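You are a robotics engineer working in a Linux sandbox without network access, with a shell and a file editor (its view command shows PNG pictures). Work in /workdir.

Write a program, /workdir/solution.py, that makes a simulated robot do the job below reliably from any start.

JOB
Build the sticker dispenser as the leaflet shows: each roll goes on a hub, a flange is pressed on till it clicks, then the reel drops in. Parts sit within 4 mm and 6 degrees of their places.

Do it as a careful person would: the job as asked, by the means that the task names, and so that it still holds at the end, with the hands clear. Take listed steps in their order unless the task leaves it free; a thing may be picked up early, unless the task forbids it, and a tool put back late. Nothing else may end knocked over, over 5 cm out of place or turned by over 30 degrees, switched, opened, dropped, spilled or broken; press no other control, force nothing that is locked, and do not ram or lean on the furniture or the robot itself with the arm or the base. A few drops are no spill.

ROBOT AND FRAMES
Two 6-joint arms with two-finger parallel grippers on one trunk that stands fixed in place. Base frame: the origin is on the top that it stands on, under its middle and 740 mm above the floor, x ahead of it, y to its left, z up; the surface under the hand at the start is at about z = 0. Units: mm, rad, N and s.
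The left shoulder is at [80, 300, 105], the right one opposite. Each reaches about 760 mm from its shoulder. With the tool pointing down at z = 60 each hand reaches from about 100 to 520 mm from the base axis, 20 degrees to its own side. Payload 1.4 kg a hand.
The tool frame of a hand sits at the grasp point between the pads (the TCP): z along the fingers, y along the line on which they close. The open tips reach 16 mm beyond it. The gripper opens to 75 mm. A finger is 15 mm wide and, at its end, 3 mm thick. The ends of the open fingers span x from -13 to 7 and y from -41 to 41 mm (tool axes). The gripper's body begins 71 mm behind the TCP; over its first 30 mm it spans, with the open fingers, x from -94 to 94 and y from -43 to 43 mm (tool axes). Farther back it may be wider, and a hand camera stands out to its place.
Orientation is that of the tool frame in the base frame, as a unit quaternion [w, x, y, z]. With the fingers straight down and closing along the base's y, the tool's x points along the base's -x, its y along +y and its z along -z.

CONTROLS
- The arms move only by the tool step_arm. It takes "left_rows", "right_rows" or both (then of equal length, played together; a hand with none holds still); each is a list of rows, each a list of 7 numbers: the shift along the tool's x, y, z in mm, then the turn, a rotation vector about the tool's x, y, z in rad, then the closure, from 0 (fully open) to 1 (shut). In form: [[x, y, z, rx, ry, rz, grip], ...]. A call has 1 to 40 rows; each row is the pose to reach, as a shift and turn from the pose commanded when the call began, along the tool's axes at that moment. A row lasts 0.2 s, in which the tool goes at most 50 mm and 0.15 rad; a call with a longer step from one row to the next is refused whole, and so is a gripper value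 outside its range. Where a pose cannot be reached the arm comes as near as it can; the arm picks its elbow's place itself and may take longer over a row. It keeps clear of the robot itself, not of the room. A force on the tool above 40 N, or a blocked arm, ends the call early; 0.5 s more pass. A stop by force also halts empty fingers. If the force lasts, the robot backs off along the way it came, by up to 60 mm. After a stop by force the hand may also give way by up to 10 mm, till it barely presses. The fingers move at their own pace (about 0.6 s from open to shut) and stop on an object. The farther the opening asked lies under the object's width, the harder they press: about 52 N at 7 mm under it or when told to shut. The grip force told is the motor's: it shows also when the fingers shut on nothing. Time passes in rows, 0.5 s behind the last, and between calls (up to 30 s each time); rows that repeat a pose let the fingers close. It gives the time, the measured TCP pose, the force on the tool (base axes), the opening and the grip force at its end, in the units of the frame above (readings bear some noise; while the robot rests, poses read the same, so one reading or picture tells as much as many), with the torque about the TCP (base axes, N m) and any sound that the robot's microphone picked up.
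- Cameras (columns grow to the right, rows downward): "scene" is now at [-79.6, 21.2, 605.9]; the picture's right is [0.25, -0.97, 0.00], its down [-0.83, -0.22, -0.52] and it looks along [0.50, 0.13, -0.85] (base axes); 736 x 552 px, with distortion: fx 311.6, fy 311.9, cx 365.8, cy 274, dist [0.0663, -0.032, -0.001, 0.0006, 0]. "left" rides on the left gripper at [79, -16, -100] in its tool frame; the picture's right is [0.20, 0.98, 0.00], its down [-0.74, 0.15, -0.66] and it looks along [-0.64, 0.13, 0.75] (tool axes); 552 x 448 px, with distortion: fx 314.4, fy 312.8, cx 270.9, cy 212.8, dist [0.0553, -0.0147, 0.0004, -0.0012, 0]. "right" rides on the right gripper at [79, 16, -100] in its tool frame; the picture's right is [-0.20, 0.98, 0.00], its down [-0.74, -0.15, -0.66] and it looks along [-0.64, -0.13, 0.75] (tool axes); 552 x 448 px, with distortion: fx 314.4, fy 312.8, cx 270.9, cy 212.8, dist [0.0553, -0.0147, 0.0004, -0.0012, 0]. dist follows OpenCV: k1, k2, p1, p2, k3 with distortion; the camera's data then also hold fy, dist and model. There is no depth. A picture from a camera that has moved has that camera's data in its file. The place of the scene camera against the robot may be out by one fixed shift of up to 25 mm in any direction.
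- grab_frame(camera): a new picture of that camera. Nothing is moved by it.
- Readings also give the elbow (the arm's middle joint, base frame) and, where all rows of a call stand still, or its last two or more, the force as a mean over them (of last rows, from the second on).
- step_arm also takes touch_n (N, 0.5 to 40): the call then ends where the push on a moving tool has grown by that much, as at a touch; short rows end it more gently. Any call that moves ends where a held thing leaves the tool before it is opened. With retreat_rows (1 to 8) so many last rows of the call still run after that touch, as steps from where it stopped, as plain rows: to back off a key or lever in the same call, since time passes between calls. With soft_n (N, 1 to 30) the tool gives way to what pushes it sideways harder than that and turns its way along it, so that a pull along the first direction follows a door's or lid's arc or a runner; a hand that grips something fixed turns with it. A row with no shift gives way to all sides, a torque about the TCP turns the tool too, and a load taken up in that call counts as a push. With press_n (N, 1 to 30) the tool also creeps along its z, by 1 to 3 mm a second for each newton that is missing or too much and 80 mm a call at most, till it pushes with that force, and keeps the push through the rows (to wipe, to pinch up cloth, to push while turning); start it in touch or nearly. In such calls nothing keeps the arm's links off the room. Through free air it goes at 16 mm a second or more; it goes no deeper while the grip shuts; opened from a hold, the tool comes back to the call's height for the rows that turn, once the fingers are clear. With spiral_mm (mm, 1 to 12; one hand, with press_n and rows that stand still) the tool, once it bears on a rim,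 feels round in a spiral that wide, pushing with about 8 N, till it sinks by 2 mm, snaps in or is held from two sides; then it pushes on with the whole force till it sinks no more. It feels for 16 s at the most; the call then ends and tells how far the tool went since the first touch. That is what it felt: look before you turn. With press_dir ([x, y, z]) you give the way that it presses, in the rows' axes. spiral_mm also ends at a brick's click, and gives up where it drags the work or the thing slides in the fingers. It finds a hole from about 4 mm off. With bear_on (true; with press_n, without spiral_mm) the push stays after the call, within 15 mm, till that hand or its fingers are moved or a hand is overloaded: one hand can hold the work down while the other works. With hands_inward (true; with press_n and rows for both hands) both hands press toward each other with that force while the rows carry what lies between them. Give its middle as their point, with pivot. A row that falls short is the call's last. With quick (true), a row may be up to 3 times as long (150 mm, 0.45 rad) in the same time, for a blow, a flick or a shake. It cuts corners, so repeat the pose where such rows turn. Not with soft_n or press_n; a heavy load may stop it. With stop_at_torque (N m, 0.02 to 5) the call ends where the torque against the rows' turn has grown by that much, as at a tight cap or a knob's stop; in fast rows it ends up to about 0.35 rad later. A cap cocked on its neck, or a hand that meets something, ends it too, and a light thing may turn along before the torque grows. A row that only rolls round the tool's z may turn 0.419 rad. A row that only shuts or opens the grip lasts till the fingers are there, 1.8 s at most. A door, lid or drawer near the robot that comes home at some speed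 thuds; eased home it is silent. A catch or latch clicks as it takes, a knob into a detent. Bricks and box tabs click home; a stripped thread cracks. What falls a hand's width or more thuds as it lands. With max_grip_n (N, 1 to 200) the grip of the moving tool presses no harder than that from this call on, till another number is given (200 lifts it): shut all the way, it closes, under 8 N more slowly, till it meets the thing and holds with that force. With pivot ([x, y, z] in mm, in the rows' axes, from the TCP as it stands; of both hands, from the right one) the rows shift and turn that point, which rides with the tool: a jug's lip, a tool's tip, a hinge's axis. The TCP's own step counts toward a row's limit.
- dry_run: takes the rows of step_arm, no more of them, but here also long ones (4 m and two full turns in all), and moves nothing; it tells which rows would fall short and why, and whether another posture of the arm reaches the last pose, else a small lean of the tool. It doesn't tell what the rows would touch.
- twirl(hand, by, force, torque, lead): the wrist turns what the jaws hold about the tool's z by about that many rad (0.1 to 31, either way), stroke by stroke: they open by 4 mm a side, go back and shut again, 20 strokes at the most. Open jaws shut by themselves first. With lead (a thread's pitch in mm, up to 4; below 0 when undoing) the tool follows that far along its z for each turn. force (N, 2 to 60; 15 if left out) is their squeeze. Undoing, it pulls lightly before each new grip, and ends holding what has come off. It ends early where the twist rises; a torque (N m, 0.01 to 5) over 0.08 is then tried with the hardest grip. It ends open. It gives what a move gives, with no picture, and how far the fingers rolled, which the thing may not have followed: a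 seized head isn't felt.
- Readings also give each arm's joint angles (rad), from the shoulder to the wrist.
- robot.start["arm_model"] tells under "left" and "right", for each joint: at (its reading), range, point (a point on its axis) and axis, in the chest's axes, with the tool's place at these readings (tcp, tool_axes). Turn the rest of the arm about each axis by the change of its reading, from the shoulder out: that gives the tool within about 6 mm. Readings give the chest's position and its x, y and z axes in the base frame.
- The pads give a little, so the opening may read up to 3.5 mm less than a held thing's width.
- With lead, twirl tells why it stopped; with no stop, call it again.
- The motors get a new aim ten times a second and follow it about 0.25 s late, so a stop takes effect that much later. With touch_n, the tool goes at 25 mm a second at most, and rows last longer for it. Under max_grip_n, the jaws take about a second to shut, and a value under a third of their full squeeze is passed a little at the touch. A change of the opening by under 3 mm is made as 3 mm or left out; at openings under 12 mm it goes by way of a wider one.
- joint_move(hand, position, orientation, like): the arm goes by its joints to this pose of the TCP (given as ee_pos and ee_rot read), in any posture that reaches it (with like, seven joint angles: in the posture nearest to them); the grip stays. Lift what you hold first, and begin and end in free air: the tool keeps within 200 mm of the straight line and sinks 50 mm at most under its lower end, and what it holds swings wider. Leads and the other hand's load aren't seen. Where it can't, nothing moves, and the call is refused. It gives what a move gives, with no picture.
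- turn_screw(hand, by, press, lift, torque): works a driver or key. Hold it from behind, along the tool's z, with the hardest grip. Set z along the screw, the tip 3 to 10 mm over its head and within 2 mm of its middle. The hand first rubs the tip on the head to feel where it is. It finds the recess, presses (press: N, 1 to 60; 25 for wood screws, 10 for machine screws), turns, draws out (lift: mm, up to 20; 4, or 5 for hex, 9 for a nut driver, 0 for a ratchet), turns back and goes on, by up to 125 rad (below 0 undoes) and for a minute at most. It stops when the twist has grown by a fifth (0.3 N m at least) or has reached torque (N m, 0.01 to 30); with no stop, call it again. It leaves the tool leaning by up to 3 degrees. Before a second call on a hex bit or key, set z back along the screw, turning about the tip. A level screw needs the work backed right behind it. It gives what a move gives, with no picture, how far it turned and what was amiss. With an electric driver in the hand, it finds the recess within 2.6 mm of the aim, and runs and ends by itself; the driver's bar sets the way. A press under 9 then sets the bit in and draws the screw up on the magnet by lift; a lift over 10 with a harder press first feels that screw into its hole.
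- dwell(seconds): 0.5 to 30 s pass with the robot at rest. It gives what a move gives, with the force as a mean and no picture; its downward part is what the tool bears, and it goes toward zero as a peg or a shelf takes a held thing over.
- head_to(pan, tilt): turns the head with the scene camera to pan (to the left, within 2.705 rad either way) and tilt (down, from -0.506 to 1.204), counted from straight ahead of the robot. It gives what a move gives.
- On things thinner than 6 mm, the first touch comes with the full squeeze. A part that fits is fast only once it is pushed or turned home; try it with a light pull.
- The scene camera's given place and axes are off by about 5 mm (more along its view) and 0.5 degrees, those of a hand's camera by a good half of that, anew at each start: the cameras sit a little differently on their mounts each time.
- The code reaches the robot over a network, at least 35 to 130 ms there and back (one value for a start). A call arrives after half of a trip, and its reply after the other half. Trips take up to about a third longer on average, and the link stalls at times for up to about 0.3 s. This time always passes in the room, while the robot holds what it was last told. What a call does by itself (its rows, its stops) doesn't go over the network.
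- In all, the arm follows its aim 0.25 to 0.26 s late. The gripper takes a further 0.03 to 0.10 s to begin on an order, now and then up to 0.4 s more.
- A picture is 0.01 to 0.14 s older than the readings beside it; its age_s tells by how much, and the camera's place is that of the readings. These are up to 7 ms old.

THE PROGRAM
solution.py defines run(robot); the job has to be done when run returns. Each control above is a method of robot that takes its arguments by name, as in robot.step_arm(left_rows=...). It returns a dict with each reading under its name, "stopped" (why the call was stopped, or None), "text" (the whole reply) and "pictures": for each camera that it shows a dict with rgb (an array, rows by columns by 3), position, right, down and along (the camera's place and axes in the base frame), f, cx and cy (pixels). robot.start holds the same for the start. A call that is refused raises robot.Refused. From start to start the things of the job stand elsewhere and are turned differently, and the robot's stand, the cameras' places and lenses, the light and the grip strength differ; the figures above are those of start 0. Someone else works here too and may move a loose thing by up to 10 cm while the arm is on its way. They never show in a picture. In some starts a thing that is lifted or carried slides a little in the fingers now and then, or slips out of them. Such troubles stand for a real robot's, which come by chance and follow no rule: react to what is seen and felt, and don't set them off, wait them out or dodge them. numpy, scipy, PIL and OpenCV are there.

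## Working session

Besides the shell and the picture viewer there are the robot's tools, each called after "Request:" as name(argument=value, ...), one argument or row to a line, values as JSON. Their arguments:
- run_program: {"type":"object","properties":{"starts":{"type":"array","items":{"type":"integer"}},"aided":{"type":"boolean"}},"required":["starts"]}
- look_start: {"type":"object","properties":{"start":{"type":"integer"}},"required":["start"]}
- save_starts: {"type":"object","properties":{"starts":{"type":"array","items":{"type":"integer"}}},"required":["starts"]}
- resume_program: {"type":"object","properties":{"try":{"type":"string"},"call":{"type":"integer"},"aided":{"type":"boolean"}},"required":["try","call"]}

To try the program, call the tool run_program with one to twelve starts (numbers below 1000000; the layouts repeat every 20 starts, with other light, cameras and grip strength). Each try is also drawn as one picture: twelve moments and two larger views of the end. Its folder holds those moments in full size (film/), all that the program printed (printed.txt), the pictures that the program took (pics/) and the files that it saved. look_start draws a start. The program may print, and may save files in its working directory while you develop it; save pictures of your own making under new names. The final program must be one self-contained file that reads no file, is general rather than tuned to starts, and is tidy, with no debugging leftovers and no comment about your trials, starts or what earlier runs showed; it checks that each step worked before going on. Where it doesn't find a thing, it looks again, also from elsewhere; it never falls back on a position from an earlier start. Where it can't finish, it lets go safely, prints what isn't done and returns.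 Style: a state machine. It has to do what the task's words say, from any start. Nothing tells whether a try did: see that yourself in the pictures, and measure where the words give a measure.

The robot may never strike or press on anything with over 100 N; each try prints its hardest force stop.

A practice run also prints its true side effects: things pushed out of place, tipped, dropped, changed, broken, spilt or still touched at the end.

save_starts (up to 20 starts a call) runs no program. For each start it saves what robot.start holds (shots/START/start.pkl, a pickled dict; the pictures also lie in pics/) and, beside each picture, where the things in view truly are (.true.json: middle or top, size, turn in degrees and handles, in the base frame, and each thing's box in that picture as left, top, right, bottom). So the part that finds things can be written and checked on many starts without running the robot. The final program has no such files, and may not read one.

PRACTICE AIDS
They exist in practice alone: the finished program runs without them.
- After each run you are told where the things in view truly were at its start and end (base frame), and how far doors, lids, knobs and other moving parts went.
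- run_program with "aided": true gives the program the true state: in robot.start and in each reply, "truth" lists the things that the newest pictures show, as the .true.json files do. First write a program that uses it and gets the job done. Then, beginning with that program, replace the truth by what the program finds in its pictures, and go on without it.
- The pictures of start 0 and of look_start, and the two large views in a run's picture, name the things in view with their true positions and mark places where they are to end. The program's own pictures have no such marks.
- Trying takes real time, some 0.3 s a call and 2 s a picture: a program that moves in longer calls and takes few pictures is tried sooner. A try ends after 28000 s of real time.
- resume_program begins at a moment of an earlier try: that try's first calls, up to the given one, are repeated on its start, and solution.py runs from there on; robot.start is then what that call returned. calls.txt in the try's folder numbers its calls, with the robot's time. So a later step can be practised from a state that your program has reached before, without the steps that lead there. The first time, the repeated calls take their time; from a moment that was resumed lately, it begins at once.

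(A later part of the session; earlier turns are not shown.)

View /workdir/pics/a.png

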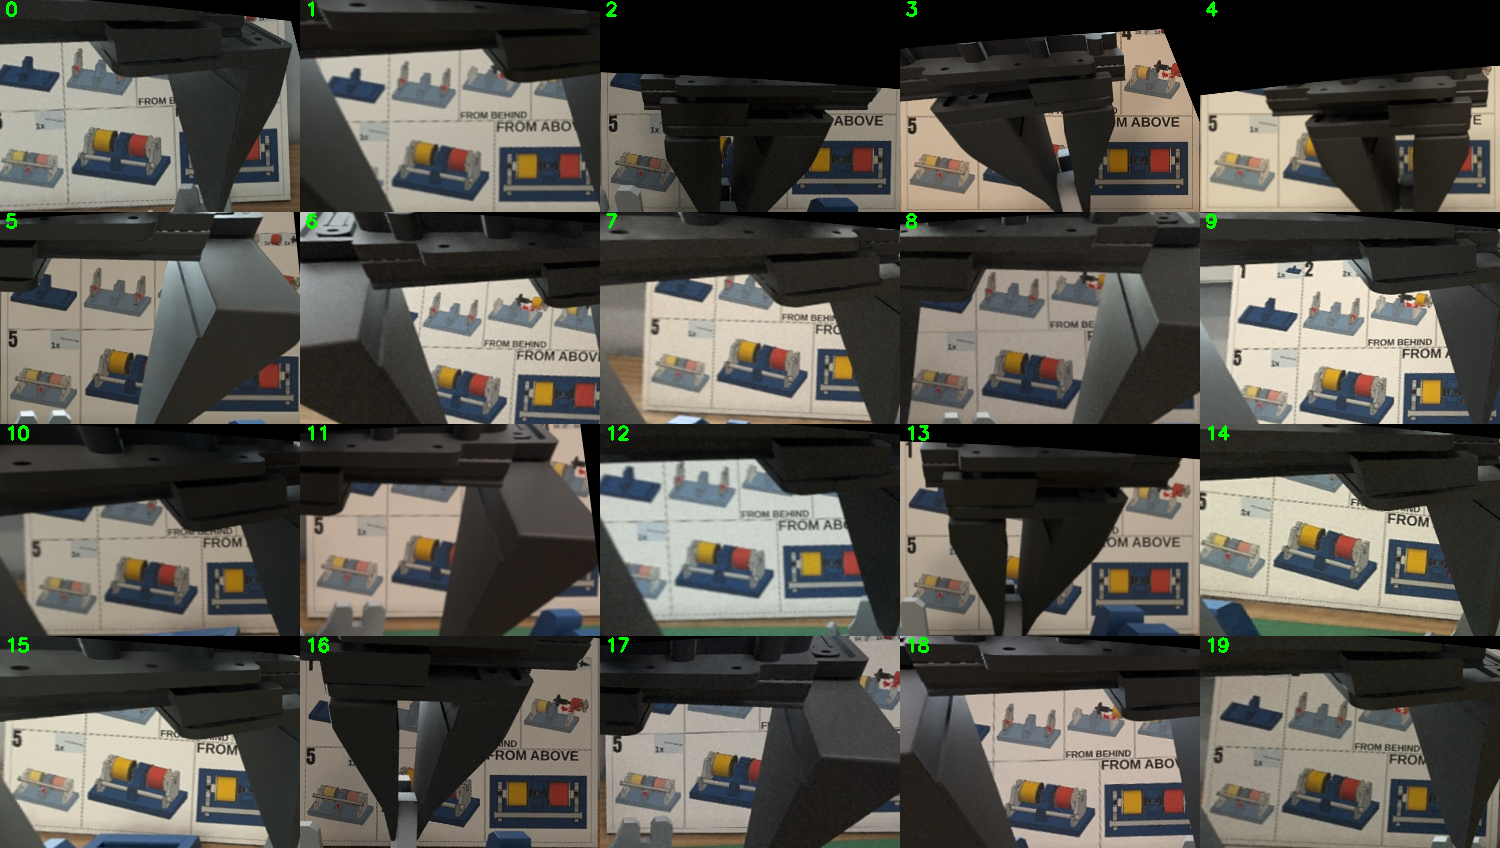

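```bash
cd /workdir && ls && wc -l src/* && python3 dev/build.py && wc -l solution.py && cat dev/build.py && cat dev/ok.py
```

```text
dev
pics
runs
shots
solution.py
src
start0
truth.txt
    12 src/00_head.py
   256 src/10_geometry.py
    65 src/20_parts.py
    58 src/25_gripper.py
   344 src/30_vision.py
    77 src/35_kinematics.py
   300 src/40_room.py
   202 src/45_arm.py
   288 src/50_planner.py
    93 src/55_seats.py
   138 src/60_eyes.py
   243 src/70_hands.py
   121 src/75_plans.py
   288 src/80_job.py
  2485 total
2646 lines
2646 solution.py
"""build.py [final | RESUME.pkl]: concatenates src/ into solution.py"""
import glob,sys,re,os
final=sys.argv[1:]==['final']
parts=[open(f).read().rstrip('\n') for f in sorted(glob.glob('/workdir/src/[0-9]*.py'))]
s=parts[0]+'\n\n'+'\n\n\n'.join(parts[1:])+'\n'
if final: s=''.join(l for l in s.splitlines(True) if not l.rstrip().endswith('#D'))
else: s+='HOOK = %r\n'%(open(sys.argv[2]).read() if sys.argv[2:] else '')+'RESUME = %r\n'%(os.path.abspath(sys.argv[1]) if sys.argv[1:] and sys.argv[1]!='-' else None)+open('/workdir/dev/debug.py').read()
open('/workdir/solution.py','w').write(s); compile(s,'solution.py','exec'); print(len(s.splitlines()),'lines')
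"""ok.py RUNPREFIX: judges the true end state from the last truth, and lists troubles"""
import sys
exec(open('/workdir/dev/rp.py').read())
for r in sorted(glob.glob('/workdir/runs/%s*'%sys.argv[1])):
    t=open(r+'/notes.txt').read().splitlines()
    print(r[14:],'entered>0:',sum(' entered ' in l and ' entered 0' not in l for l in t),'plans',sum('PLAN' in l for l in t),'grips',sum('] gap' in l for l in t),
      'LOST',sum('LOST' in l for l in t),'search',sum('== search' in l for l in t),'snap',[l.split()[3] for l in t if 'press' in l and ']' in l and l.split()[2]=='press' and any(k.startswith(l.split()[0]) and 'snap' in k for k in t)],[l.split()[0][1:]+' '+l.split('TROUBLE')[1][:40] for l in t if 'TROUBLE' in l], [l[:12]+l.split('heard')[1][:20] for l in t if 'heard' in l and 'snap' not in l])
```

Request:
run_program(
  starts=[101,102,103,104,105,106,107,108,109,110,111,112],
  aided=false,
)

```text
start 101: the program ran to its end; ended at 570 s after 348 calls; force stops 0; side effects: none; picture: runs/040_start101/film.png
truly, at the start (base frame, mm): dispenser base middle [374.0, 102.0, 52.0], turned 91.0 degrees; side cheek middle [440.0, 330.0, 49.0], turned -180.0 degrees; reel hub middle [389.0, 289.0, 46.0], turned 174.0 degrees; yellow sticker roll middle [406.0, -226.0, 27.0], turned 24.0 degrees; side cheek middle [440.0, -70.0, 49.0], turned 180.0 degrees; reel hub middle [377.0, -88.0, 53.0], turned -8.0 degrees; red sticker roll middle [414.0, 424.0, 30.0], turned -99.0 degrees; peel bar middle [254.0, 130.0, 23.0], turned -90.0 degrees; reel flange middle [269.0, 525.0, 6.0], turned 16.0 degrees; reel flange middle [88.0, -125.0, 6.0], turned 152.0 degrees; yellow t-shirt middle [329.0, -428.0, 32.0], its own corners (two of the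 hem, then the upper outer ends) [[325.0, -349.0, 1.0], [333.0, -421.0, 1.0], [231.0, -477.0, 1.0], [406.0, -373.0, 1.0]], the middle of its top edge [307.0, -512.0, 5.0], 20% lying open; green work board middle [355.0, 130.0, 12.0], turned -90.0 degrees; sticker dispenser leaflet middle [613.0, 163.0, 133.0], turned -89.0 degrees; duster middle [282.0, 695.0, 20.0], its own corners [[341.0, 718.0, 1.0], [401.0, 663.0, 24.0], [206.0, 648.0, 1.0], [282.0, 795.0, 1.0]], 23% lying open
truly, at the end (base frame, mm): dispenser base middle [374.0, 102.0, 52.0], turned 91.0 degrees; side cheek middle [373.0, 189.0, 55.0], turned 90.0 degrees; reel hub middle [356.0, 148.0, 74.0], turned 0.0 degrees; yellow sticker roll middle [356.0, 55.0, 73.0], turned 1.0 degrees; side cheek middle [375.0, 15.0, 55.0], turned 91.0 degrees; reel hub middle [356.0, 55.0, 74.0], turned -179.0 degrees; red sticker roll middle [356.0, 148.0, 73.0], turned 0.0 degrees; peel bar middle [404.0, 100.0, 49.0], turned -90.0 degrees; reel flange middle [356.0, 176.0, 74.0], turned -180.0 degrees; reel flange middle [357.0, 27.0, 74.0], turned -179.0 degrees; yellow t-shirt middle [329.0, -428.0, 32.0], its own corners (two of the hem, then the upper outer ends) [[325.0, -349.0, 1.0], [333.0, -421.0, 1.0], [231.0, -477.0, 1.0], [406.0, -373.0, 1.0]], the middle of its top edge [307.0, -512.0, 5.0], 20% lying open
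Trouble with the flange on the yellow roll: there is no free way for the right arm.
The dispenser is built.
calls 348 t 570.3 real 721/949

start 102: the program ran to its end; ended at 722 s after 445 calls; force stops 0; side effects: none; picture: runs/040_start102/film.png
truly, at the start (base frame, mm): dispenser base middle [325.0, -220.0, 52.0], turned -90.0 degrees; side cheek middle [390.0, -20.0, 49.0], turned -180.0 degrees; reel hub middle [334.0, -16.0, 53.0], turned -162.0 degrees; yellow sticker roll middle [360.0, -569.0, 28.0], turned -179.0 degrees; side cheek middle [390.0, -420.0, 49.0], turned -180.0 degrees; reel hub middle [299.0, -324.0, 42.0], turned 1.0 degrees; red sticker roll middle [200.0, -65.0, 30.0], turned -117.0 degrees; peel bar middle [204.0, -220.0, 23.0], turned -90.0 degrees; reel flange middle [244.0, 190.0, 6.0], turned -90.0 degrees; reel flange middle [203.0, -590.0, 6.0], turned -65.0 degrees; green work board middle [305.0, -220.0, 12.0], turned -90.0 degrees; sticker dispenser leaflet middle [558.0, -195.0, 133.0], turned -90.0 degrees; duster middle [232.0, 345.0, 20.0], its own corners [[291.0, 368.0, 1.0], [351.0, 313.0, 24.0], [156.0, 298.0, 1.0], [232.0, 445.0, 1.0]], 23% lying open
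truly, at the end (base frame, mm): dispenser base middle [325.0, -220.0, 52.0], turned -90.0 degrees; side cheek middle [325.0, -307.0, 55.0], turned -90.0 degrees; reel hub middle [342.0, -173.0, 74.0], turned 1.0 degrees; yellow sticker roll middle [342.0, -172.0, 73.0], turned -179.0 degrees; side cheek middle [325.0, -133.0, 55.0], turned -90.0 degrees; reel hub middle [343.0, -267.0, 74.0], turned 0.0 degrees; red sticker roll middle [343.0, -268.0, 73.0], turned 0.0 degrees; peel bar middle [295.0, -221.0, 49.0], turned -90.0 degrees; reel flange middle [343.0, -295.0, 74.0], turned 0.0 degrees; reel flange middle [342.0, -145.0, 74.0], turned -180.0 degrees; yellow t-shirt middle [279.0, -778.0, 32.0], its own corners (two of the hem, then the upper outer ends) [[275.0, -699.0, 1.0], [283.0, -771.0, 1.0], [181.0, -827.0, 1.0], [356.0, -723.0, 1.0]], the middle of its top edge [257.0, -862.0, 5.0], 20% lying open; duster middle [232.0, 345.0, 20.0], its own corners [[291.0, 368.0, 1.0], [351.0, 313.0, 24.0], [156.0, 298.0, 1.0], [232.0, 445.0, 1.0]], 23% lying open
Trouble with cheek 2: the hub has slipped in the fingers.
The dispenser is built.
calls 445 t 721.9 real 889/1163

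start 103: the program ran to its end; ended at 595 s after 352 calls; force stops 0; side effects: none; picture: runs/040_start103/film.png
truly, at the start (base frame, mm): dispenser base middle [390.0, 221.0, 52.0], turned -70.0 degrees; side cheek middle [440.0, 430.0, 49.0], turned 180.0 degrees; reel hub middle [335.0, 415.0, 55.0], turned 90.0 degrees; yellow sticker roll middle [396.0, -105.0, 30.0], turned 165.0 degrees; side cheek middle [440.0, 30.0, 49.0], turned 180.0 degrees; reel hub middle [335.0, 45.0, 55.0], turned 90.0 degrees; red sticker roll middle [453.0, 557.0, 30.0], turned -63.0 degrees; peel bar middle [254.0, 230.0, 23.0], turned -90.0 degrees; reel flange middle [57.0, 481.0, 6.0], turned -171.0 degrees; reel flange middle [133.0, 16.0, 6.0], turned -41.0 degrees; yellow t-shirt middle [329.0, -328.0, 32.0], its own corners (two of the hem, then the upper outer ends) [[325.0, -249.0, 1.0], [333.0, -321.0, 1.0], [231.0, -377.0, 1.0], [406.0, -273.0, 1.0]], the middle of its top edge [307.0, -412.0, 5.0], 20% lying open; duster middle [282.0, 795.0, 20.0], its own corners [[341.0, 818.0, 1.0], [401.0, 763.0, 24.0], [206.0, 748.0, 1.0], [282.0, 895.0, 1.0]], 23% lying open; green work board middle [355.0, 230.0, 12.0], turned -90.0 degrees
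truly, at the end (base frame, mm): dispenser base middle [390.0, 221.0, 52.0], turned -70.0 degrees; side cheek middle [361.0, 303.0, 55.0], turned -70.0 degrees; reel hub middle [391.0, 271.0, 74.0], turned -160.0 degrees; yellow sticker roll middle [392.0, 270.0, 73.0], turned 20.0 degrees; side cheek middle [420.0, 139.0, 55.0], turned -70.0 degrees; reel hub middle [423.0, 183.0, 74.0], turned -160.0 degrees; red sticker roll middle [424.0, 183.0, 73.0], turned 20.0 degrees; peel bar middle [362.0, 209.0, 49.0], turned -70.0 degrees; reel flange middle [382.0, 297.0, 74.0], turned -160.0 degrees; reel flange middle [433.0, 157.0, 74.0], turned -160.0 degrees; duster middle [282.0, 795.0, 20.0], its own corners [[341.0, 818.0, 1.0], [401.0, 763.0, 24.0], [206.0, 748.0, 1.0], [282.0, 895.0, 1.0]], 23% lying open; yellow t-shirt middle [329.0, -328.0, 32.0], its own corners (two of the hem, then the upper outer ends) [[325.0, -249.0, 1.0], [333.0, -321.0, 1.0], [231.0, -377.0, 1.0], [406.0, -273.0, 1.0]], the middle of its top edge [307.0, -412.0, 5.0], 20% lying open
Trouble with cheek 1: the cheek has slipped in the fingers.
The dispenser is built.
calls 352 t 595.4 real 729/959

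start 104: the program ran to its end; ended at 499 s after 309 calls; force stops 0; side effects: none; picture: runs/040_start104/film.png
truly, at the start (base frame, mm): dispenser base middle [375.0, 230.0, 52.0], turned -90.0 degrees; side cheek middle [440.0, 430.0, 49.0], turned 180.0 degrees; reel hub middle [335.0, 415.0, 55.0], turned 90.0 degrees; yellow sticker roll middle [330.0, -92.0, 30.0], turned -140.0 degrees; side cheek middle [440.0, 30.0, 49.0], turned 180.0 degrees; reel hub middle [335.0, 45.0, 55.0], turned 90.0 degrees; peel bar middle [254.0, 230.0, 23.0], turned -90.0 degrees; reel flange middle [129.0, 463.0, 6.0], turned -167.0 degrees; reel flange middle [208.0, -41.0, 13.0], turned -117.0 degrees; yellow t-shirt middle [329.0, -328.0, 32.0], its own corners (two of the hem, then the upper outer ends) [[325.0, -249.0, 1.0], [333.0, -321.0, 1.0], [231.0, -377.0, 1.0], [406.0, -273.0, 1.0]], the middle of its top edge [307.0, -412.0, 5.0], 20% lying open; green work board middle [355.0, 230.0, 12.0], turned -90.0 degrees; sticker dispenser leaflet middle [631.0, 241.0, 133.0], turned -91.0 degrees
truly, at the end (base frame, mm): dispenser base middle [375.0, 230.0, 52.0], turned -90.0 degrees; side cheek middle [375.0, 143.0, 55.0], turned -90.0 degrees; reel hub middle [392.0, 277.0, 74.0], turned -179.0 degrees; yellow sticker roll middle [392.0, 278.0, 73.0], turned 1.0 degrees; side cheek middle [375.0, 317.0, 55.0], turned -90.0 degrees; reel hub middle [393.0, 183.0, 74.0], turned 180.0 degrees; red sticker roll middle [393.0, 182.0, 73.0], turned 180.0 degrees; peel bar middle [344.0, 230.0, 49.0], turned -90.0 degrees; reel flange middle [393.0, 155.0, 74.0], turned 180.0 degrees; reel flange middle [392.0, 305.0, 74.0], turned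 -179.0 degrees; duster middle [282.0, 795.0, 20.0], its own corners [[341.0, 818.0, 1.0], [401.0, 763.0, 24.0], [206.0, 748.0, 1.0], [282.0, 895.0, 1.0]], 23% lying open; yellow t-shirt middle [329.0, -328.0, 32.0], its own corners (two of the hem, then the upper outer ends) [[325.0, -249.0, 1.0], [333.0, -321.0, 1.0], [231.0, -377.0, 1.0], [406.0, -273.0, 1.0]], the middle of its top edge [307.0, -412.0, 5.0], 20% lying open
The dispenser is built.
calls 309 t 499.2 real 677/880

start 105: the program ran to its end; ended at 883 s after 541 calls; force stops 0; side effects: none; picture: runs/040_start105/film.png
truly, at the start (base frame, mm): dispenser base middle [375.0, 30.0, 52.0], turned -90.0 degrees; side cheek middle [440.0, 230.0, 49.0], turned 180.0 degrees; reel hub middle [335.0, 215.0, 55.0], turned 90.0 degrees; yellow sticker roll middle [507.0, -239.0, 27.0], turned 153.0 degrees; side cheek middle [440.0, -170.0, 49.0], turned 180.0 degrees; reel hub middle [412.0, -141.0, 44.0], turned -82.0 degrees; red sticker roll middle [261.0, 186.0, 30.0], turned -98.0 degrees; peel bar middle [254.0, 30.0, 23.0], turned -90.0 degrees; reel flange middle [263.0, 367.0, 15.0], turned -34.0 degrees; reel flange middle [246.0, -201.0, 15.0], turned -119.0 degrees; yellow t-shirt middle [329.0, -528.0, 32.0], its own corners (two of the hem, then the upper outer ends) [[325.0, -449.0, 1.0], [333.0, -521.0, 1.0], [231.0, -577.0, 1.0], [406.0, -473.0, 1.0]], the middle of its top edge [307.0, -612.0, 5.0], 20% lying open; green work board middle [355.0, 30.0, 12.0], turned -90.0 degrees; sticker dispenser leaflet middle [618.0, 45.0, 133.0], turned -92.0 degrees; duster middle [282.0, 595.0, 20.0], its own corners [[341.0, 618.0, 1.0], [401.0, 563.0, 24.0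], [206.0, 548.0, 1.0], [282.0, 695.0, 1.0]], 23% lying open
truly, at the end (base frame, mm): dispenser base middle [375.0, 30.0, 52.0], turned -90.0 degrees; side cheek middle [375.0, 117.0, 55.0], turned -90.0 degrees; reel hub middle [393.0, 77.0, 74.0], turned 180.0 degrees; yellow sticker roll middle [393.0, 77.0, 73.0], turned 0.0 degrees; side cheek middle [375.0, -57.0, 55.0], turned -90.0 degrees; reel hub middle [393.0, -17.0, 74.0], turned -180.0 degrees; red sticker roll middle [393.0, -16.0, 73.0], turned 0.0 degrees; peel bar middle [345.0, 33.0, 49.0], turned -90.0 degrees; reel flange middle [393.0, -45.0, 74.0], turned 0.0 degrees; reel flange middle [393.0, 105.0, 74.0], turned 0.0 degrees; duster middle [282.0, 595.0, 20.0], its own corners [[341.0, 618.0, 1.0], [401.0, 563.0, 24.0], [206.0, 548.0, 1.0], [282.0, 695.0, 1.0]], 23% lying open; yellow t-shirt middle [329.0, -528.0, 32.0], its own corners (two of the hem, then the upper outer ends) [[325.0, -449.0, 1.0], [333.0, -521.0, 1.0], [231.0, -577.0, 1.0], [406.0, -473.0, 1.0]], the middle of its top edge [307.0, -612.0, 5.0], 20% lying open
Trouble with the hub for the red roll: the hub was not gripped.
Trouble with the hub for the red roll: the hub was not gripped.
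Trouble with the hub for the red roll: the hub has slipped in the fingers.
The dispenser is built.
calls 541 t 883.5 real 1109/1389

start 106: the program ran to its end; ended at 672 s after 444 calls; force stops 0; side effects: none; picture: runs/040_start106/film.png
truly, at the start (base frame, mm): dispenser base middle [375.0, 30.0, 52.0], turned -90.0 degrees; side cheek middle [440.0, 230.0, 49.0], turned 180.0 degrees; reel hub middle [373.0, 206.0, 53.0], turned 65.0 degrees; yellow sticker roll middle [431.0, -304.0, 30.0], turned -105.0 degrees; side cheek middle [440.0, -170.0, 49.0], turned 180.0 degrees; reel hub middle [327.0, -187.0, 53.0], turned -160.0 degrees; red sticker roll middle [428.0, 346.0, 30.0], turned 87.0 degrees; peel bar middle [254.0, 30.0, 23.0], turned -90.0 degrees; reel flange middle [241.0, 251.0, 15.0], turned -85.0 degrees; reel flange middle [223.0, -195.0, 15.0], turned 73.0 degrees; yellow t-shirt middle [329.0, -528.0, 32.0], its own corners (two of the hem, then the upper outer ends) [[325.0, -449.0, 1.0], [333.0, -521.0, 1.0], [231.0, -577.0, 1.0], [406.0, -473.0, 1.0]], the middle of its top edge [307.0, -612.0, 5.0], 20% lying open; green work board middle [355.0, 30.0, 12.0], turned -90.0 degrees; duster middle [282.0, 595.0, 20.0], its own corners [[341.0, 618.0, 1.0], [401.0, 563.0, 24.0], [206.0, 548.0, 1.0], [282.0, 695.0, 1.0]], 23% lying open; sticker dispenser leaflet middle [625.0, 26.0, 133.0], turned -91.0 degrees
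truly, at the end (base frame, mm): dispenser base middle [375.0, 30.0, 52.0], turned -90.0 degrees; side cheek middle [375.0, 117.0, 55.0], turned -90.0 degrees; reel hub middle [392.0, 77.0, 74.0], turned -180.0 degrees; yellow sticker roll middle [392.0, 78.0, 73.0], turned -180.0 degrees; side cheek middle [375.0, -57.0, 55.0], turned -90.0 degrees; reel hub middle [393.0, -17.0, 74.0], turned 0.0 degrees; red sticker roll middle [393.0, -17.0, 73.0], turned -180.0 degrees; peel bar middle [344.0, 29.0, 49.0], turned -90.0 degrees; reel flange middle [392.0, 105.0, 74.0], turned 0.0 degrees; reel flange middle [393.0, -45.0, 74.0], turned 0.0 degrees; duster middle [282.0, 595.0, 20.0], its own corners [[341.0, 618.0, 1.0], [401.0, 563.0, 24.0], [206.0, 548.0, 1.0], [282.0, 695.0, 1.0]], 23% lying open; yellow t-shirt middle [329.0, -528.0, 32.0], its own corners (two of the hem, then the upper outer ends) [[325.0, -449.0, 1.0], [333.0, -521.0, 1.0], [231.0, -577.0, 1.0], [406.0, -473.0, 1.0]], the middle of its top edge [307.0, -612.0, 5.0], 20% lying open
Trouble with cheek 2: the right hand does not get to its place.
Trouble with cheek 2: the right hand does not get to its place.
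The dispenser is built.
calls 444 t 672.0 real 945/1173

start 107: the program ran to its end; ended at 478 s after 300 calls; force stops 0; side effects: none; picture: runs/040_start107/film.png
truly, at the start (base frame, mm): dispenser base middle [401.0, 104.0, 52.0], turned 85.0 degrees; side cheek middle [440.0, 330.0, 49.0], turned -180.0 degrees; reel hub middle [388.0, 336.0, 46.0], turned -101.0 degrees; yellow sticker roll middle [402.0, -200.0, 30.0], turned 17.0 degrees; side cheek middle [440.0, -70.0, 49.0], turned 180.0 degrees; reel hub middle [335.0, -55.0, 55.0], turned 90.0 degrees; red sticker roll middle [387.0, 445.0, 30.0], turned -6.0 degrees; peel bar middle [254.0, 130.0, 23.0], turned -90.0 degrees; reel flange middle [207.0, -151.0, 13.0], turned -22.0 degrees; yellow t-shirt middle [329.0, -428.0, 32.0], its own corners (two of the hem, then the upper outer ends) [[325.0, -349.0, 1.0], [333.0, -421.0, 1.0], [231.0, -477.0, 1.0], [406.0, -373.0, 1.0]], the middle of its top edge [307.0, -512.0, 5.0], 20% lying open; green work board middle [355.0, 130.0, 12.0], turned -90.0 degrees; sticker dispenser leaflet middle [628.0, 128.0, 133.0], turned -90.0 degrees; duster middle [282.0, 695.0, 20.0], its own corners [[341.0, 718.0, 1.0], [401.0, 663.0, 24.0], [206.0, 648.0, 1.0], [282.0, 795.0, 1.0]], 23% lying open
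truly, at the end (base frame, mm): dispenser base middle [401.0, 104.0, 52.0], turned 85.0 degrees; side cheek middle [409.0, 191.0, 55.0], turned 85.0 degrees; reel hub middle [387.0, 153.0, 74.0], turned -5.0 degrees; yellow sticker roll middle [379.0, 59.0, 73.0], turned 174.0 degrees; side cheek middle [393.0, 17.0, 55.0], turned 85.0 degrees; reel hub middle [379.0, 59.0, 74.0], turned 174.0 degrees; red sticker roll middle [387.0, 153.0, 73.0], turned 176.0 degrees; peel bar middle [431.0, 100.0, 49.0], turned -96.0 degrees; reel flange middle [390.0, 181.0, 74.0], turned -5.0 degrees; reel flange middle [376.0, 31.0, 74.0], turned -6.0 degrees; duster middle [282.0, 695.0, 20.0], its own corners [[341.0, 718.0, 1.0], [401.0, 663.0, 24.0], [206.0, 648.0, 1.0], [282.0, 795.0, 1.0]], 23% lying open; yellow t-shirt middle [329.0, -428.0, 32.0], its own corners (two of the hem, then the upper outer ends) [[325.0, -349.0, 1.0], [333.0, -421.0, 1.0], [231.0, -477.0, 1.0], [406.0, -373.0, 1.0]], the middle of its top edge [307.0, -512.0, 5.0], 20% lying open
The dispenser is built.
calls 300 t 477.5 real 630/835

start 108: the program ran to its end; ended at 715 s after 410 calls; force stops 0; side effects: none; picture: runs/040_start108/film.png
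truly, at the start (base frame, mm): dispenser base middle [375.0, 30.0, 52.0], turned -90.0 degrees; side cheek middle [440.0, 230.0, 49.0], turned 180.0 degrees; reel hub middle [428.0, 171.0, 28.0], turned -175.0 degrees; yellow sticker roll middle [362.0, -292.0, 30.0], turned -112.0 degrees; side cheek middle [440.0, -170.0, 49.0], turned 180.0 degrees; reel hub middle [411.0, -144.0, 44.0], turned 93.0 degrees; red sticker roll middle [402.0, 346.0, 30.0], turned -128.0 degrees; peel bar middle [254.0, 30.0, 23.0], turned -90.0 degrees; reel flange middle [196.0, 260.0, 11.0], turned 98.0 degrees; reel flange middle [213.0, -189.0, 15.0], turned 63.0 degrees; yellow t-shirt middle [329.0, -528.0, 32.0], its own corners (two of the hem, then the upper outer ends) [[325.0, -449.0, 1.0], [333.0, -521.0, 1.0], [231.0, -577.0, 1.0], [406.0, -473.0, 1.0]], the middle of its top edge [307.0, -612.0, 5.0], 20% lying open; green work board middle [355.0, 30.0, 12.0], turned -90.0 degrees; sticker dispenser leaflet middle [631.0, 86.0, 133.0], turned -90.0 degrees; duster middle [282.0, 595.0, 20.0], its own corners [[341.0, 618.0, 1.0], [401.0, 563.0, 24.0], [206.0, 548.0, 1.0], [282.0, 695.0, 1.0]], 23% lying open
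truly, at the end (base frame, mm): dispenser base middle [375.0, 30.0, 52.0], turned -90.0 degrees; side cheek middle [375.0, 117.0, 55.0], turned -90.0 degrees; reel hub middle [393.0, -17.0, 74.0], turned 0.0 degrees; yellow sticker roll middle [393.0, 78.0, 73.0], turned 0.0 degrees; side cheek middle [375.0, -57.0, 55.0], turned -90.0 degrees; reel hub middle [393.0, 78.0, 74.0], turned -180.0 degrees; red sticker roll middle [393.0, -18.0, 73.0], turned -180.0 degrees; peel bar middle [344.0, 31.0, 49.0], turned -90.0 degrees; reel flange middle [393.0, -45.0, 74.0], turned 0.0 degrees; reel flange middle [393.0, 106.0, 74.0], turned 0.0 degrees; duster middle [282.0, 595.0, 20.0], its own corners [[341.0, 618.0, 1.0], [401.0, 563.0, 24.0], [206.0, 548.0, 1.0], [282.0, 695.0, 1.0]], 23% lying open; yellow t-shirt middle [329.0, -528.0, 32.0], its own corners (two of the hem, then the upper outer ends) [[325.0, -449.0, 1.0], [333.0, -521.0, 1.0], [231.0, -577.0, 1.0], [406.0, -473.0, 1.0]], the middle of its top edge [307.0, -612.0, 5.0], 20% lying open
The dispenser is built.
calls 410 t 714.9 real 865/1127

start 109: the program ran to its end; ended at 524 s after 305 calls; force stops 0; side effects: none; picture: runs/040_start109/film.png
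truly, at the start (base frame, mm): dispenser base middle [375.0, 130.0, 52.0], turned -90.0 degrees; side cheek middle [440.0, 330.0, 49.0], turned 180.0 degrees; reel hub middle [341.0, 284.0, 53.0], turned -87.0 degrees; yellow sticker roll middle [421.0, -202.0, 30.0], turned -60.0 degrees; side cheek middle [440.0, -70.0, 49.0], turned 180.0 degrees; reel hub middle [335.0, -55.0, 55.0], turned 90.0 degrees; red sticker roll middle [375.0, 488.0, 26.0], turned 69.0 degrees; peel bar middle [254.0, 130.0, 23.0], turned -90.0 degrees; reel flange middle [222.0, -239.0, 6.0], turned 68.0 degrees; yellow t-shirt middle [329.0, -428.0, 32.0], its own corners (two of the hem, then the upper outer ends) [[325.0, -349.0, 1.0], [333.0, -421.0, 1.0], [231.0, -477.0, 1.0], [406.0, -373.0, 1.0]], the middle of its top edge [307.0, -512.0, 5.0], 20% lying open; green work board middle [355.0, 130.0, 12.0], turned -90.0 degrees; sticker dispenser leaflet middle [615.0, 112.0, 133.0], turned -91.0 degrees; duster middle [282.0, 695.0, 20.0], its own corners [[341.0, 718.0, 1.0], [401.0, 663.0, 24.0], [206.0, 648.0, 1.0], [282.0, 795.0, 1.0]], 23% lying open
truly, at the end (base frame, mm): dispenser base middle [375.0, 130.0, 52.0], turned -90.0 degrees; side cheek middle [375.0, 217.0, 55.0], turned -90.0 degrees; reel hub middle [394.0, 83.0, 74.0], turned 0.0 degrees; yellow sticker roll middle [393.0, 177.0, 73.0], turned 0.0 degrees; side cheek middle [375.0, 43.0, 55.0], turned -90.0 degrees; reel hub middle [393.0, 177.0, 74.0], turned 180.0 degrees; red sticker roll middle [394.0, 84.0, 73.0], turned -180.0 degrees; peel bar middle [345.0, 131.0, 49.0], turned -90.0 degrees; reel flange middle [394.0, 55.0, 74.0], turned 0.0 degrees; reel flange middle [393.0, 205.0,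 74.0], turned 180.0 degrees; duster middle [282.0, 695.0, 20.0], its own corners [[341.0, 718.0, 1.0], [401.0, 663.0, 24.0], [206.0, 648.0, 1.0], [282.0, 795.0, 1.0]], 23% lying open; yellow t-shirt middle [329.0, -428.0, 32.0], its own corners (two of the hem, then the upper outer ends) [[325.0, -349.0, 1.0], [333.0, -421.0, 1.0], [231.0, -477.0, 1.0], [406.0, -373.0, 1.0]], the middle of its top edge [307.0, -512.0, 5.0], 20% lying open
The dispenser is built.
calls 305 t 524.3 real 686/898

start 110: the program ran to its end; ended at 515 s after 315 calls; force stops 0; side effects: none; picture: runs/040_start110/film.png
truly, at the start (base frame, mm): dispenser base middle [346.0, 24.0, 52.0], turned -173.0 degrees; side cheek middle [390.0, 280.0, 49.0], turned 180.0 degrees; reel hub middle [323.0, 253.0, 53.0], turned -2.0 degrees; yellow sticker roll middle [335.0, -232.0, 30.0], turned 155.0 degrees; side cheek middle [390.0, -120.0, 49.0], turned 180.0 degrees; reel hub middle [285.0, -105.0, 55.0], turned 90.0 degrees; red sticker roll middle [390.0, 412.0, 30.0], turned 76.0 degrees; peel bar middle [204.0, 80.0, 23.0], turned -90.0 degrees; reel flange middle [209.0, 306.0, 15.0], turned -88.0 degrees; reel flange middle [117.0, -133.0, 6.0], turned 87.0 degrees; yellow t-shirt middle [279.0, -478.0, 32.0], its own corners (two of the hem, then the upper outer ends) [[275.0, -399.0, 1.0], [283.0, -471.0, 1.0], [181.0, -527.0, 1.0], [356.0, -423.0, 1.0]], the middle of its top edge [257.0, -562.0, 5.0], 20% lying open; green work board middle [305.0, 80.0, 12.0], turned -90.0 degrees; sticker dispenser leaflet middle [576.0, 92.0, 133.0], turned -90.0 degrees; duster middle [232.0, 645.0, 20.0], its own corners [[291.0, 668.0, 1.0], [351.0, 613.0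, 24.0], [156.0, 598.0, 1.0], [232.0, 745.0, 1.0]], 23% lying open
truly, at the end (base frame, mm): dispenser base middle [346.0, 24.0, 52.0], turned -173.0 degrees; side cheek middle [432.0, 35.0, 55.0], turned -173.0 degrees; reel hub middle [301.0, 0.0, 74.0], turned -83.0 degrees; yellow sticker roll middle [393.0, 13.0, 73.0], turned 97.0 degrees; side cheek middle [260.0, 13.0, 55.0], turned -173.0 degrees; reel hub middle [394.0, 12.0, 74.0], turned -83.0 degrees; red sticker roll middle [301.0, 0.0, 73.0], turned -83.0 degrees; peel bar middle [345.0, 54.0, 49.0], turned 7.0 degrees; reel flange middle [273.0, -4.0, 74.0], turned 97.0 degrees; reel flange middle [422.0, 16.0, 74.0], turned -83.0 degrees; duster middle [232.0, 645.0, 20.0], its own corners [[291.0, 668.0, 1.0], [351.0, 613.0, 24.0], [156.0, 598.0, 1.0], [232.0, 745.0, 1.0]], 23% lying open; yellow t-shirt middle [279.0, -478.0, 32.0], its own corners (two of the hem, then the upper outer ends) [[275.0, -399.0, 1.0], [283.0, -471.0, 1.0], [181.0, -527.0, 1.0], [356.0, -423.0, 1.0]], the middle of its top edge [257.0, -562.0, 5.0], 20% lying open
The dispenser is built.
calls 315 t 514.9 real 695/895

start 111: the program ran to its end; ended at 465 s after 299 calls; force stops 0; side effects: none; picture: runs/040_start111/film.png
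truly, at the start (base frame, mm): dispenser base middle [375.0, 30.0, 52.0], turned -90.0 degrees; side cheek middle [440.0, 230.0, 49.0], turned 180.0 degrees; reel hub middle [349.0, 245.0, 53.0], turned 107.0 degrees; yellow sticker roll middle [400.0, -322.0, 27.0], turned -172.0 degrees; side cheek middle [440.0, -170.0, 49.0], turned 180.0 degrees; reel hub middle [335.0, -155.0, 55.0], turned 90.0 degrees; red sticker roll middle [419.0, 383.0, 27.0], turned -116.0 degrees; peel bar middle [254.0, 30.0, 23.0], turned -90.0 degrees; reel flange middle [209.0, 374.0, 13.0], turned -145.0 degrees; reel flange middle [240.0, -175.0, 15.0], turned 66.0 degrees; yellow t-shirt middle [329.0, -528.0, 32.0], its own corners (two of the hem, then the upper outer ends) [[325.0, -449.0, 1.0], [333.0, -521.0, 1.0], [231.0, -577.0, 1.0], [406.0, -473.0, 1.0]], the middle of its top edge [307.0, -612.0, 5.0], 20% lying open; green work board middle [355.0, 30.0, 12.0], turned -90.0 degrees; sticker dispenser leaflet middle [623.0, 50.0, 133.0], turned -92.0 degrees; duster middle [282.0, 595.0, 20.0], its own corners [[341.0, 618.0, 1.0], [401.0, 563.0, 24.0], [206.0, 548.0, 1.0], [282.0, 695.0, 1.0]], 23% lying open
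truly, at the end (base frame, mm): dispenser base middle [375.0, 30.0, 52.0], turned -90.0 degrees; side cheek middle [375.0, 117.0, 55.0], turned -90.0 degrees; reel hub middle [393.0, -16.0, 74.0], turned 0.0 degrees; yellow sticker roll middle [392.0, 77.0, 73.0], turned 0.0 degrees; side cheek middle [375.0, -57.0, 55.0], turned -90.0 degrees; reel hub middle [392.0, 77.0, 74.0], turned -180.0 degrees; red sticker roll middle [393.0, -16.0, 73.0], turned 0.0 degrees; peel bar middle [345.0, 30.0, 49.0], turned -90.0 degrees; reel flange middle [393.0, -44.0, 74.0], turned 180.0 degrees; reel flange middle [392.0, 105.0, 74.0], turned -180.0 degrees; duster middle [282.0, 595.0, 20.0], its own corners [[341.0, 618.0, 1.0], [401.0, 563.0, 24.0], [206.0, 548.0, 1.0], [282.0, 695.0, 1.0]], 23% lying open; yellow t-shirt middle [329.0, -528.0, 32.0], its own corners (two of the hem, then the upper outer ends) [[325.0, -449.0, 1.0], [333.0, -521.0, 1.0], [231.0, -577.0, 1.0], [406.0, -473.0, 1.0]], the middle of its top edge [307.0, -612.0, 5.0], 20% lying open
The dispenser is built.
calls 299 t 465.0 real 621/807

start 112: the program ran to its end; ended at 218 s after 106 calls; force stops 0; side effects: none; picture: runs/040_start112/film.png
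truly, at the start (base frame, mm): dispenser base middle [311.0, 101.0, 52.0], turned 87.0 degrees; side cheek middle [390.0, 280.0, 49.0], turned 180.0 degrees; reel hub middle [326.0, 290.0, 53.0], turned -80.0 degrees; yellow sticker roll middle [301.0, -217.0, 30.0], turned 54.0 degrees; side cheek middle [390.0, -120.0, 49.0], turned 180.0 degrees; reel hub middle [188.0, -109.0, 27.0], turned -21.0 degrees; red sticker roll middle [296.0, 430.0, 28.0], turned 67.0 degrees; peel bar middle [204.0, 80.0, 23.0], turned -90.0 degrees; reel flange middle [195.0, 363.0, 15.0], turned 173.0 degrees; reel flange middle [166.0, -241.0, 15.0], turned 74.0 degrees; yellow t-shirt middle [279.0, -478.0, 32.0], its own corners (two of the hem, then the upper outer ends) [[275.0, -399.0, 1.0], [283.0, -471.0, 1.0], [181.0, -527.0, 1.0], [356.0, -423.0, 1.0]], the middle of its top edge [257.0, -562.0, 5.0], 20% lying open; green work board middle [305.0, 80.0, 12.0], turned -90.0 degrees; sticker dispenser leaflet middle [566.0, 83.0, 133.0], turned -88.0 degrees; duster middle [232.0, 645.0, 20.0], its own corners [[291.0, 668.0, 1.0], [351.0, 613.0, 24.0], [156.0, 598.0, 1.0], [232.0, 745.0, 1.0]], 23% lying open
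truly, at the end (base frame, mm): dispenser base middle [311.0, 101.0, 52.0], turned 87.0 degrees; side cheek middle [315.0, 188.0, 55.0], turned 87.0 degrees; reel hub middle [326.0, 290.0, 53.0], turned -80.0 degrees; yellow sticker roll middle [301.0, -217.0, 30.0], turned 54.0 degrees; side cheek middle [307.0, 14.0, 55.0], turned 87.0 degrees; reel hub middle [189.0, -109.0, 27.0], turned -21.0 degrees; red sticker roll middle [296.0, 430.0, 28.0], turned 67.0 degrees; peel bar middle [204.0, 80.0, 23.0], turned -90.0 degrees; reel flange middle [195.0, 363.0, 15.0], turned 173.0 degrees; reel flange middle [166.0, -241.0, 15.0], turned 74.0 degrees; duster middle [232.0, 645.0, 20.0], its own corners [[291.0, 668.0, 1.0], [351.0, 613.0, 24.0], [156.0, 598.0, 1.0], [232.0, 745.0, 1.0]], 23% lying open; yellow t-shirt middle [279.0, -478.0, 32.0], its own corners (two of the hem, then the upper outer ends) [[275.0, -399.0, 1.0], [283.0, -471.0, 1.0], [181.0, -527.0, 1.0], [356.0, -423.0, 1.0]], the middle of its top edge [257.0, -562.0, 5.0], 20% lying open
Trouble with the hub for the yellow roll: there is no free way for the left arm.
Trouble with the hub for the yellow roll: there is no free way for the left arm.
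Trouble with the hub for the yellow roll: there is no free way for the left arm.
Trouble with the hub for the yellow roll: there is no free way for the left arm.
Trouble with the hub for the yellow roll: there is no free way for the left arm.
Trouble with the hub for the yellow roll: there is no free way for the left arm.
Trouble with the hub for the yellow roll: there is no free way for the left arm.
Trouble with the hub for the yellow roll: there is no free way for the left arm.
Trouble with the hub for the yellow roll: there is no free way for the left arm.
Trouble with the hub for the yellow roll: there is no free way for the left arm.
Trouble with the hub for the yellow roll: there is no free way for the left arm.
Not done: the hub for the yellow roll and the steps after it.
calls 106 t 216.8 real 212/371
```

```bash
cd /workdir && cat dev/n.sh dev/r.sh; ls runs/040_start112 runs/040_start112/state | head -40; cut -c1-220 runs/040_start112/notes.txt | tail -60
```

```text
#!/bin/bash
# n.sh RUN: the main lines of the notes
grep -v "  look\|travel\|overview\|align\|take miss\|== \(decide\|plan\|take\|bring\|insert\|release\|press\)\|at grasp\|\] bring" $(ls -d /workdir/runs/$1* | head -1)/notes.txt | cut -c1-${2:-150}
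#!/bin/bash
# r.sh RUN A B [width]: notes of calls A..B
awk -v a=$2 -v b=$3 '{n=substr($1,2)+0; if(n>=a&&n<=b) print}' $(ls -d /workdir/runs/$1* | head -1)/notes.txt | grep -v "travel\|== \(decide\|plan\|take\)" | cut -c1-${4:-150} | head -70
runs/040_start112:
calls.txt
film
film.png
notes.txt
pics
printed.txt
replies.pkl
solution.py
state

runs/040_start112/state:
job_bring0026.pkl
job_bring0050.pkl
job_decide0016.pkl
job_decide0039.pkl
job_decide0067.pkl
job_decide0071.pkl
job_decide0075.pkl
job_decide0078.pkl
job_decide0081.pkl
job_decide0084.pkl
job_decide0087.pkl
job_decide0090.pkl
job_decide0093.pkl
job_decide0096.pkl
job_decide0099.pkl
job_decide0102.pkl
job_decide0105.pkl
job_insert0030.pkl
job_insert0054.pkl
job_plan0017.pkl
job_plan0040.pkl
job_plan0068.pkl
job_plan0072.pkl
job_plan0076.pkl
job_plan0079.pkl
job_plan0082.pkl
job_plan0085.pkl
job_plan0088.pkl
[85 168s] == plan (172/279)
[85 168s] PLAN the hub for the yellow roll | hub [ 196.7 -122.7   26.9] left lean 60 cost 18.03 to [ 293.6 -118.7   11. ] board
[85 168s] == take (172/280)
[85 168s] TROUBLE there is no free way for the left arm
[85 168s] == recover (172/286)
[87 175s]   overview 35
[87 175s] == decide (176/294)
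[88 175s]   overview 36
[88 175s] == plan (177/297)
[88 175s] PLAN the hub for the yellow roll | hub [ 196.7 -122.7   26.9] left lean 60 cost 18.73 to [ 293.6 -118.7   11. ] board
[88 175s] == take (177/298)
[88 175s] TROUBLE there is no free way for the left arm
[88 175s] == recover (177/302)
[90 182s]   overview 37
[90 182s] == decide (182/307)
[91 182s]   overview 38
[91 182s] == plan (183/310)
[91 182s] PLAN the hub for the yellow roll | hub [ 196.7 -122.7   26.9] left lean 60 cost 19.43 to [ 293.6 -118.7   11. ] board
[91 182s] == take (183/310)
[91 182s] TROUBLE there is no free way for the left arm
[91 182s] == recover (183/312)
[93 189s]   overview 39
[93 189s] == decide (187/318)
[94 189s]   overview 40
[94 189s] == plan (189/321)
[94 189s] PLAN the hub for the yellow roll | hub [ 196.7 -122.7   26.9] left lean 60 cost 20.13 to [ 293.6 -118.7   11. ] board
[94 189s] == take (189/321)
[94 189s] TROUBLE there is no free way for the left arm
[94 189s] == recover (189/324)
[96 196s]   overview 41
[96 196s] == decide (193/329)
[97 196s]   overview 42
[97 196s] == plan (194/333)
[97 196s] PLAN the hub for the yellow roll | hub [ 196.7 -122.7   26.9] left lean 60 cost 20.83 to [ 293.6 -118.7   11. ] board
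[97 196s] == take (194/334)
[97 196s] TROUBLE there is no free way for the left arm
[97 196s] == recover (194/340)
[99 203s]   overview 43
[99 203s] == decide (199/345)
[100 203s]   overview 44
[100 203s] == plan (200/348)
[100 203s] PLAN the hub for the yellow roll | hub [ 196.7 -122.7   26.9] left lean 60 cost 21.53 to [ 293.6 -118.7   11. ] board
[100 203s] == take (200/348)
[100 203s] TROUBLE there is no free way for the left arm
[100 203s] == recover (200/350)
[102 210s]   overview 45
[102 210s] == decide (205/355)
[103 210s]   overview 46
[103 210s] == plan (206/358)
[103 210s] PLAN the hub for the yellow roll | hub [ 196.7 -122.7   26.9] left lean 60 cost 22.23 to [ 293.6 -118.7   11. ] board
[103 210s] == take (206/359)
[103 210s] TROUBLE there is no free way for the left arm
[103 210s] == recover (206/361)
[105 217s]   overview 47
[105 217s] == decide (210/368)
[106 217s]   overview 48
[106 217s] == plan (212/370)
[106 217s] PLAN the hub for the yellow roll | hub [ 196.7 -122.7   26.9] left lean 60 cost 22.93 to [ 293.6 -118.7   11. ] board
[106 217s] == take (212/371)
[106 217s] END real 212/371
```

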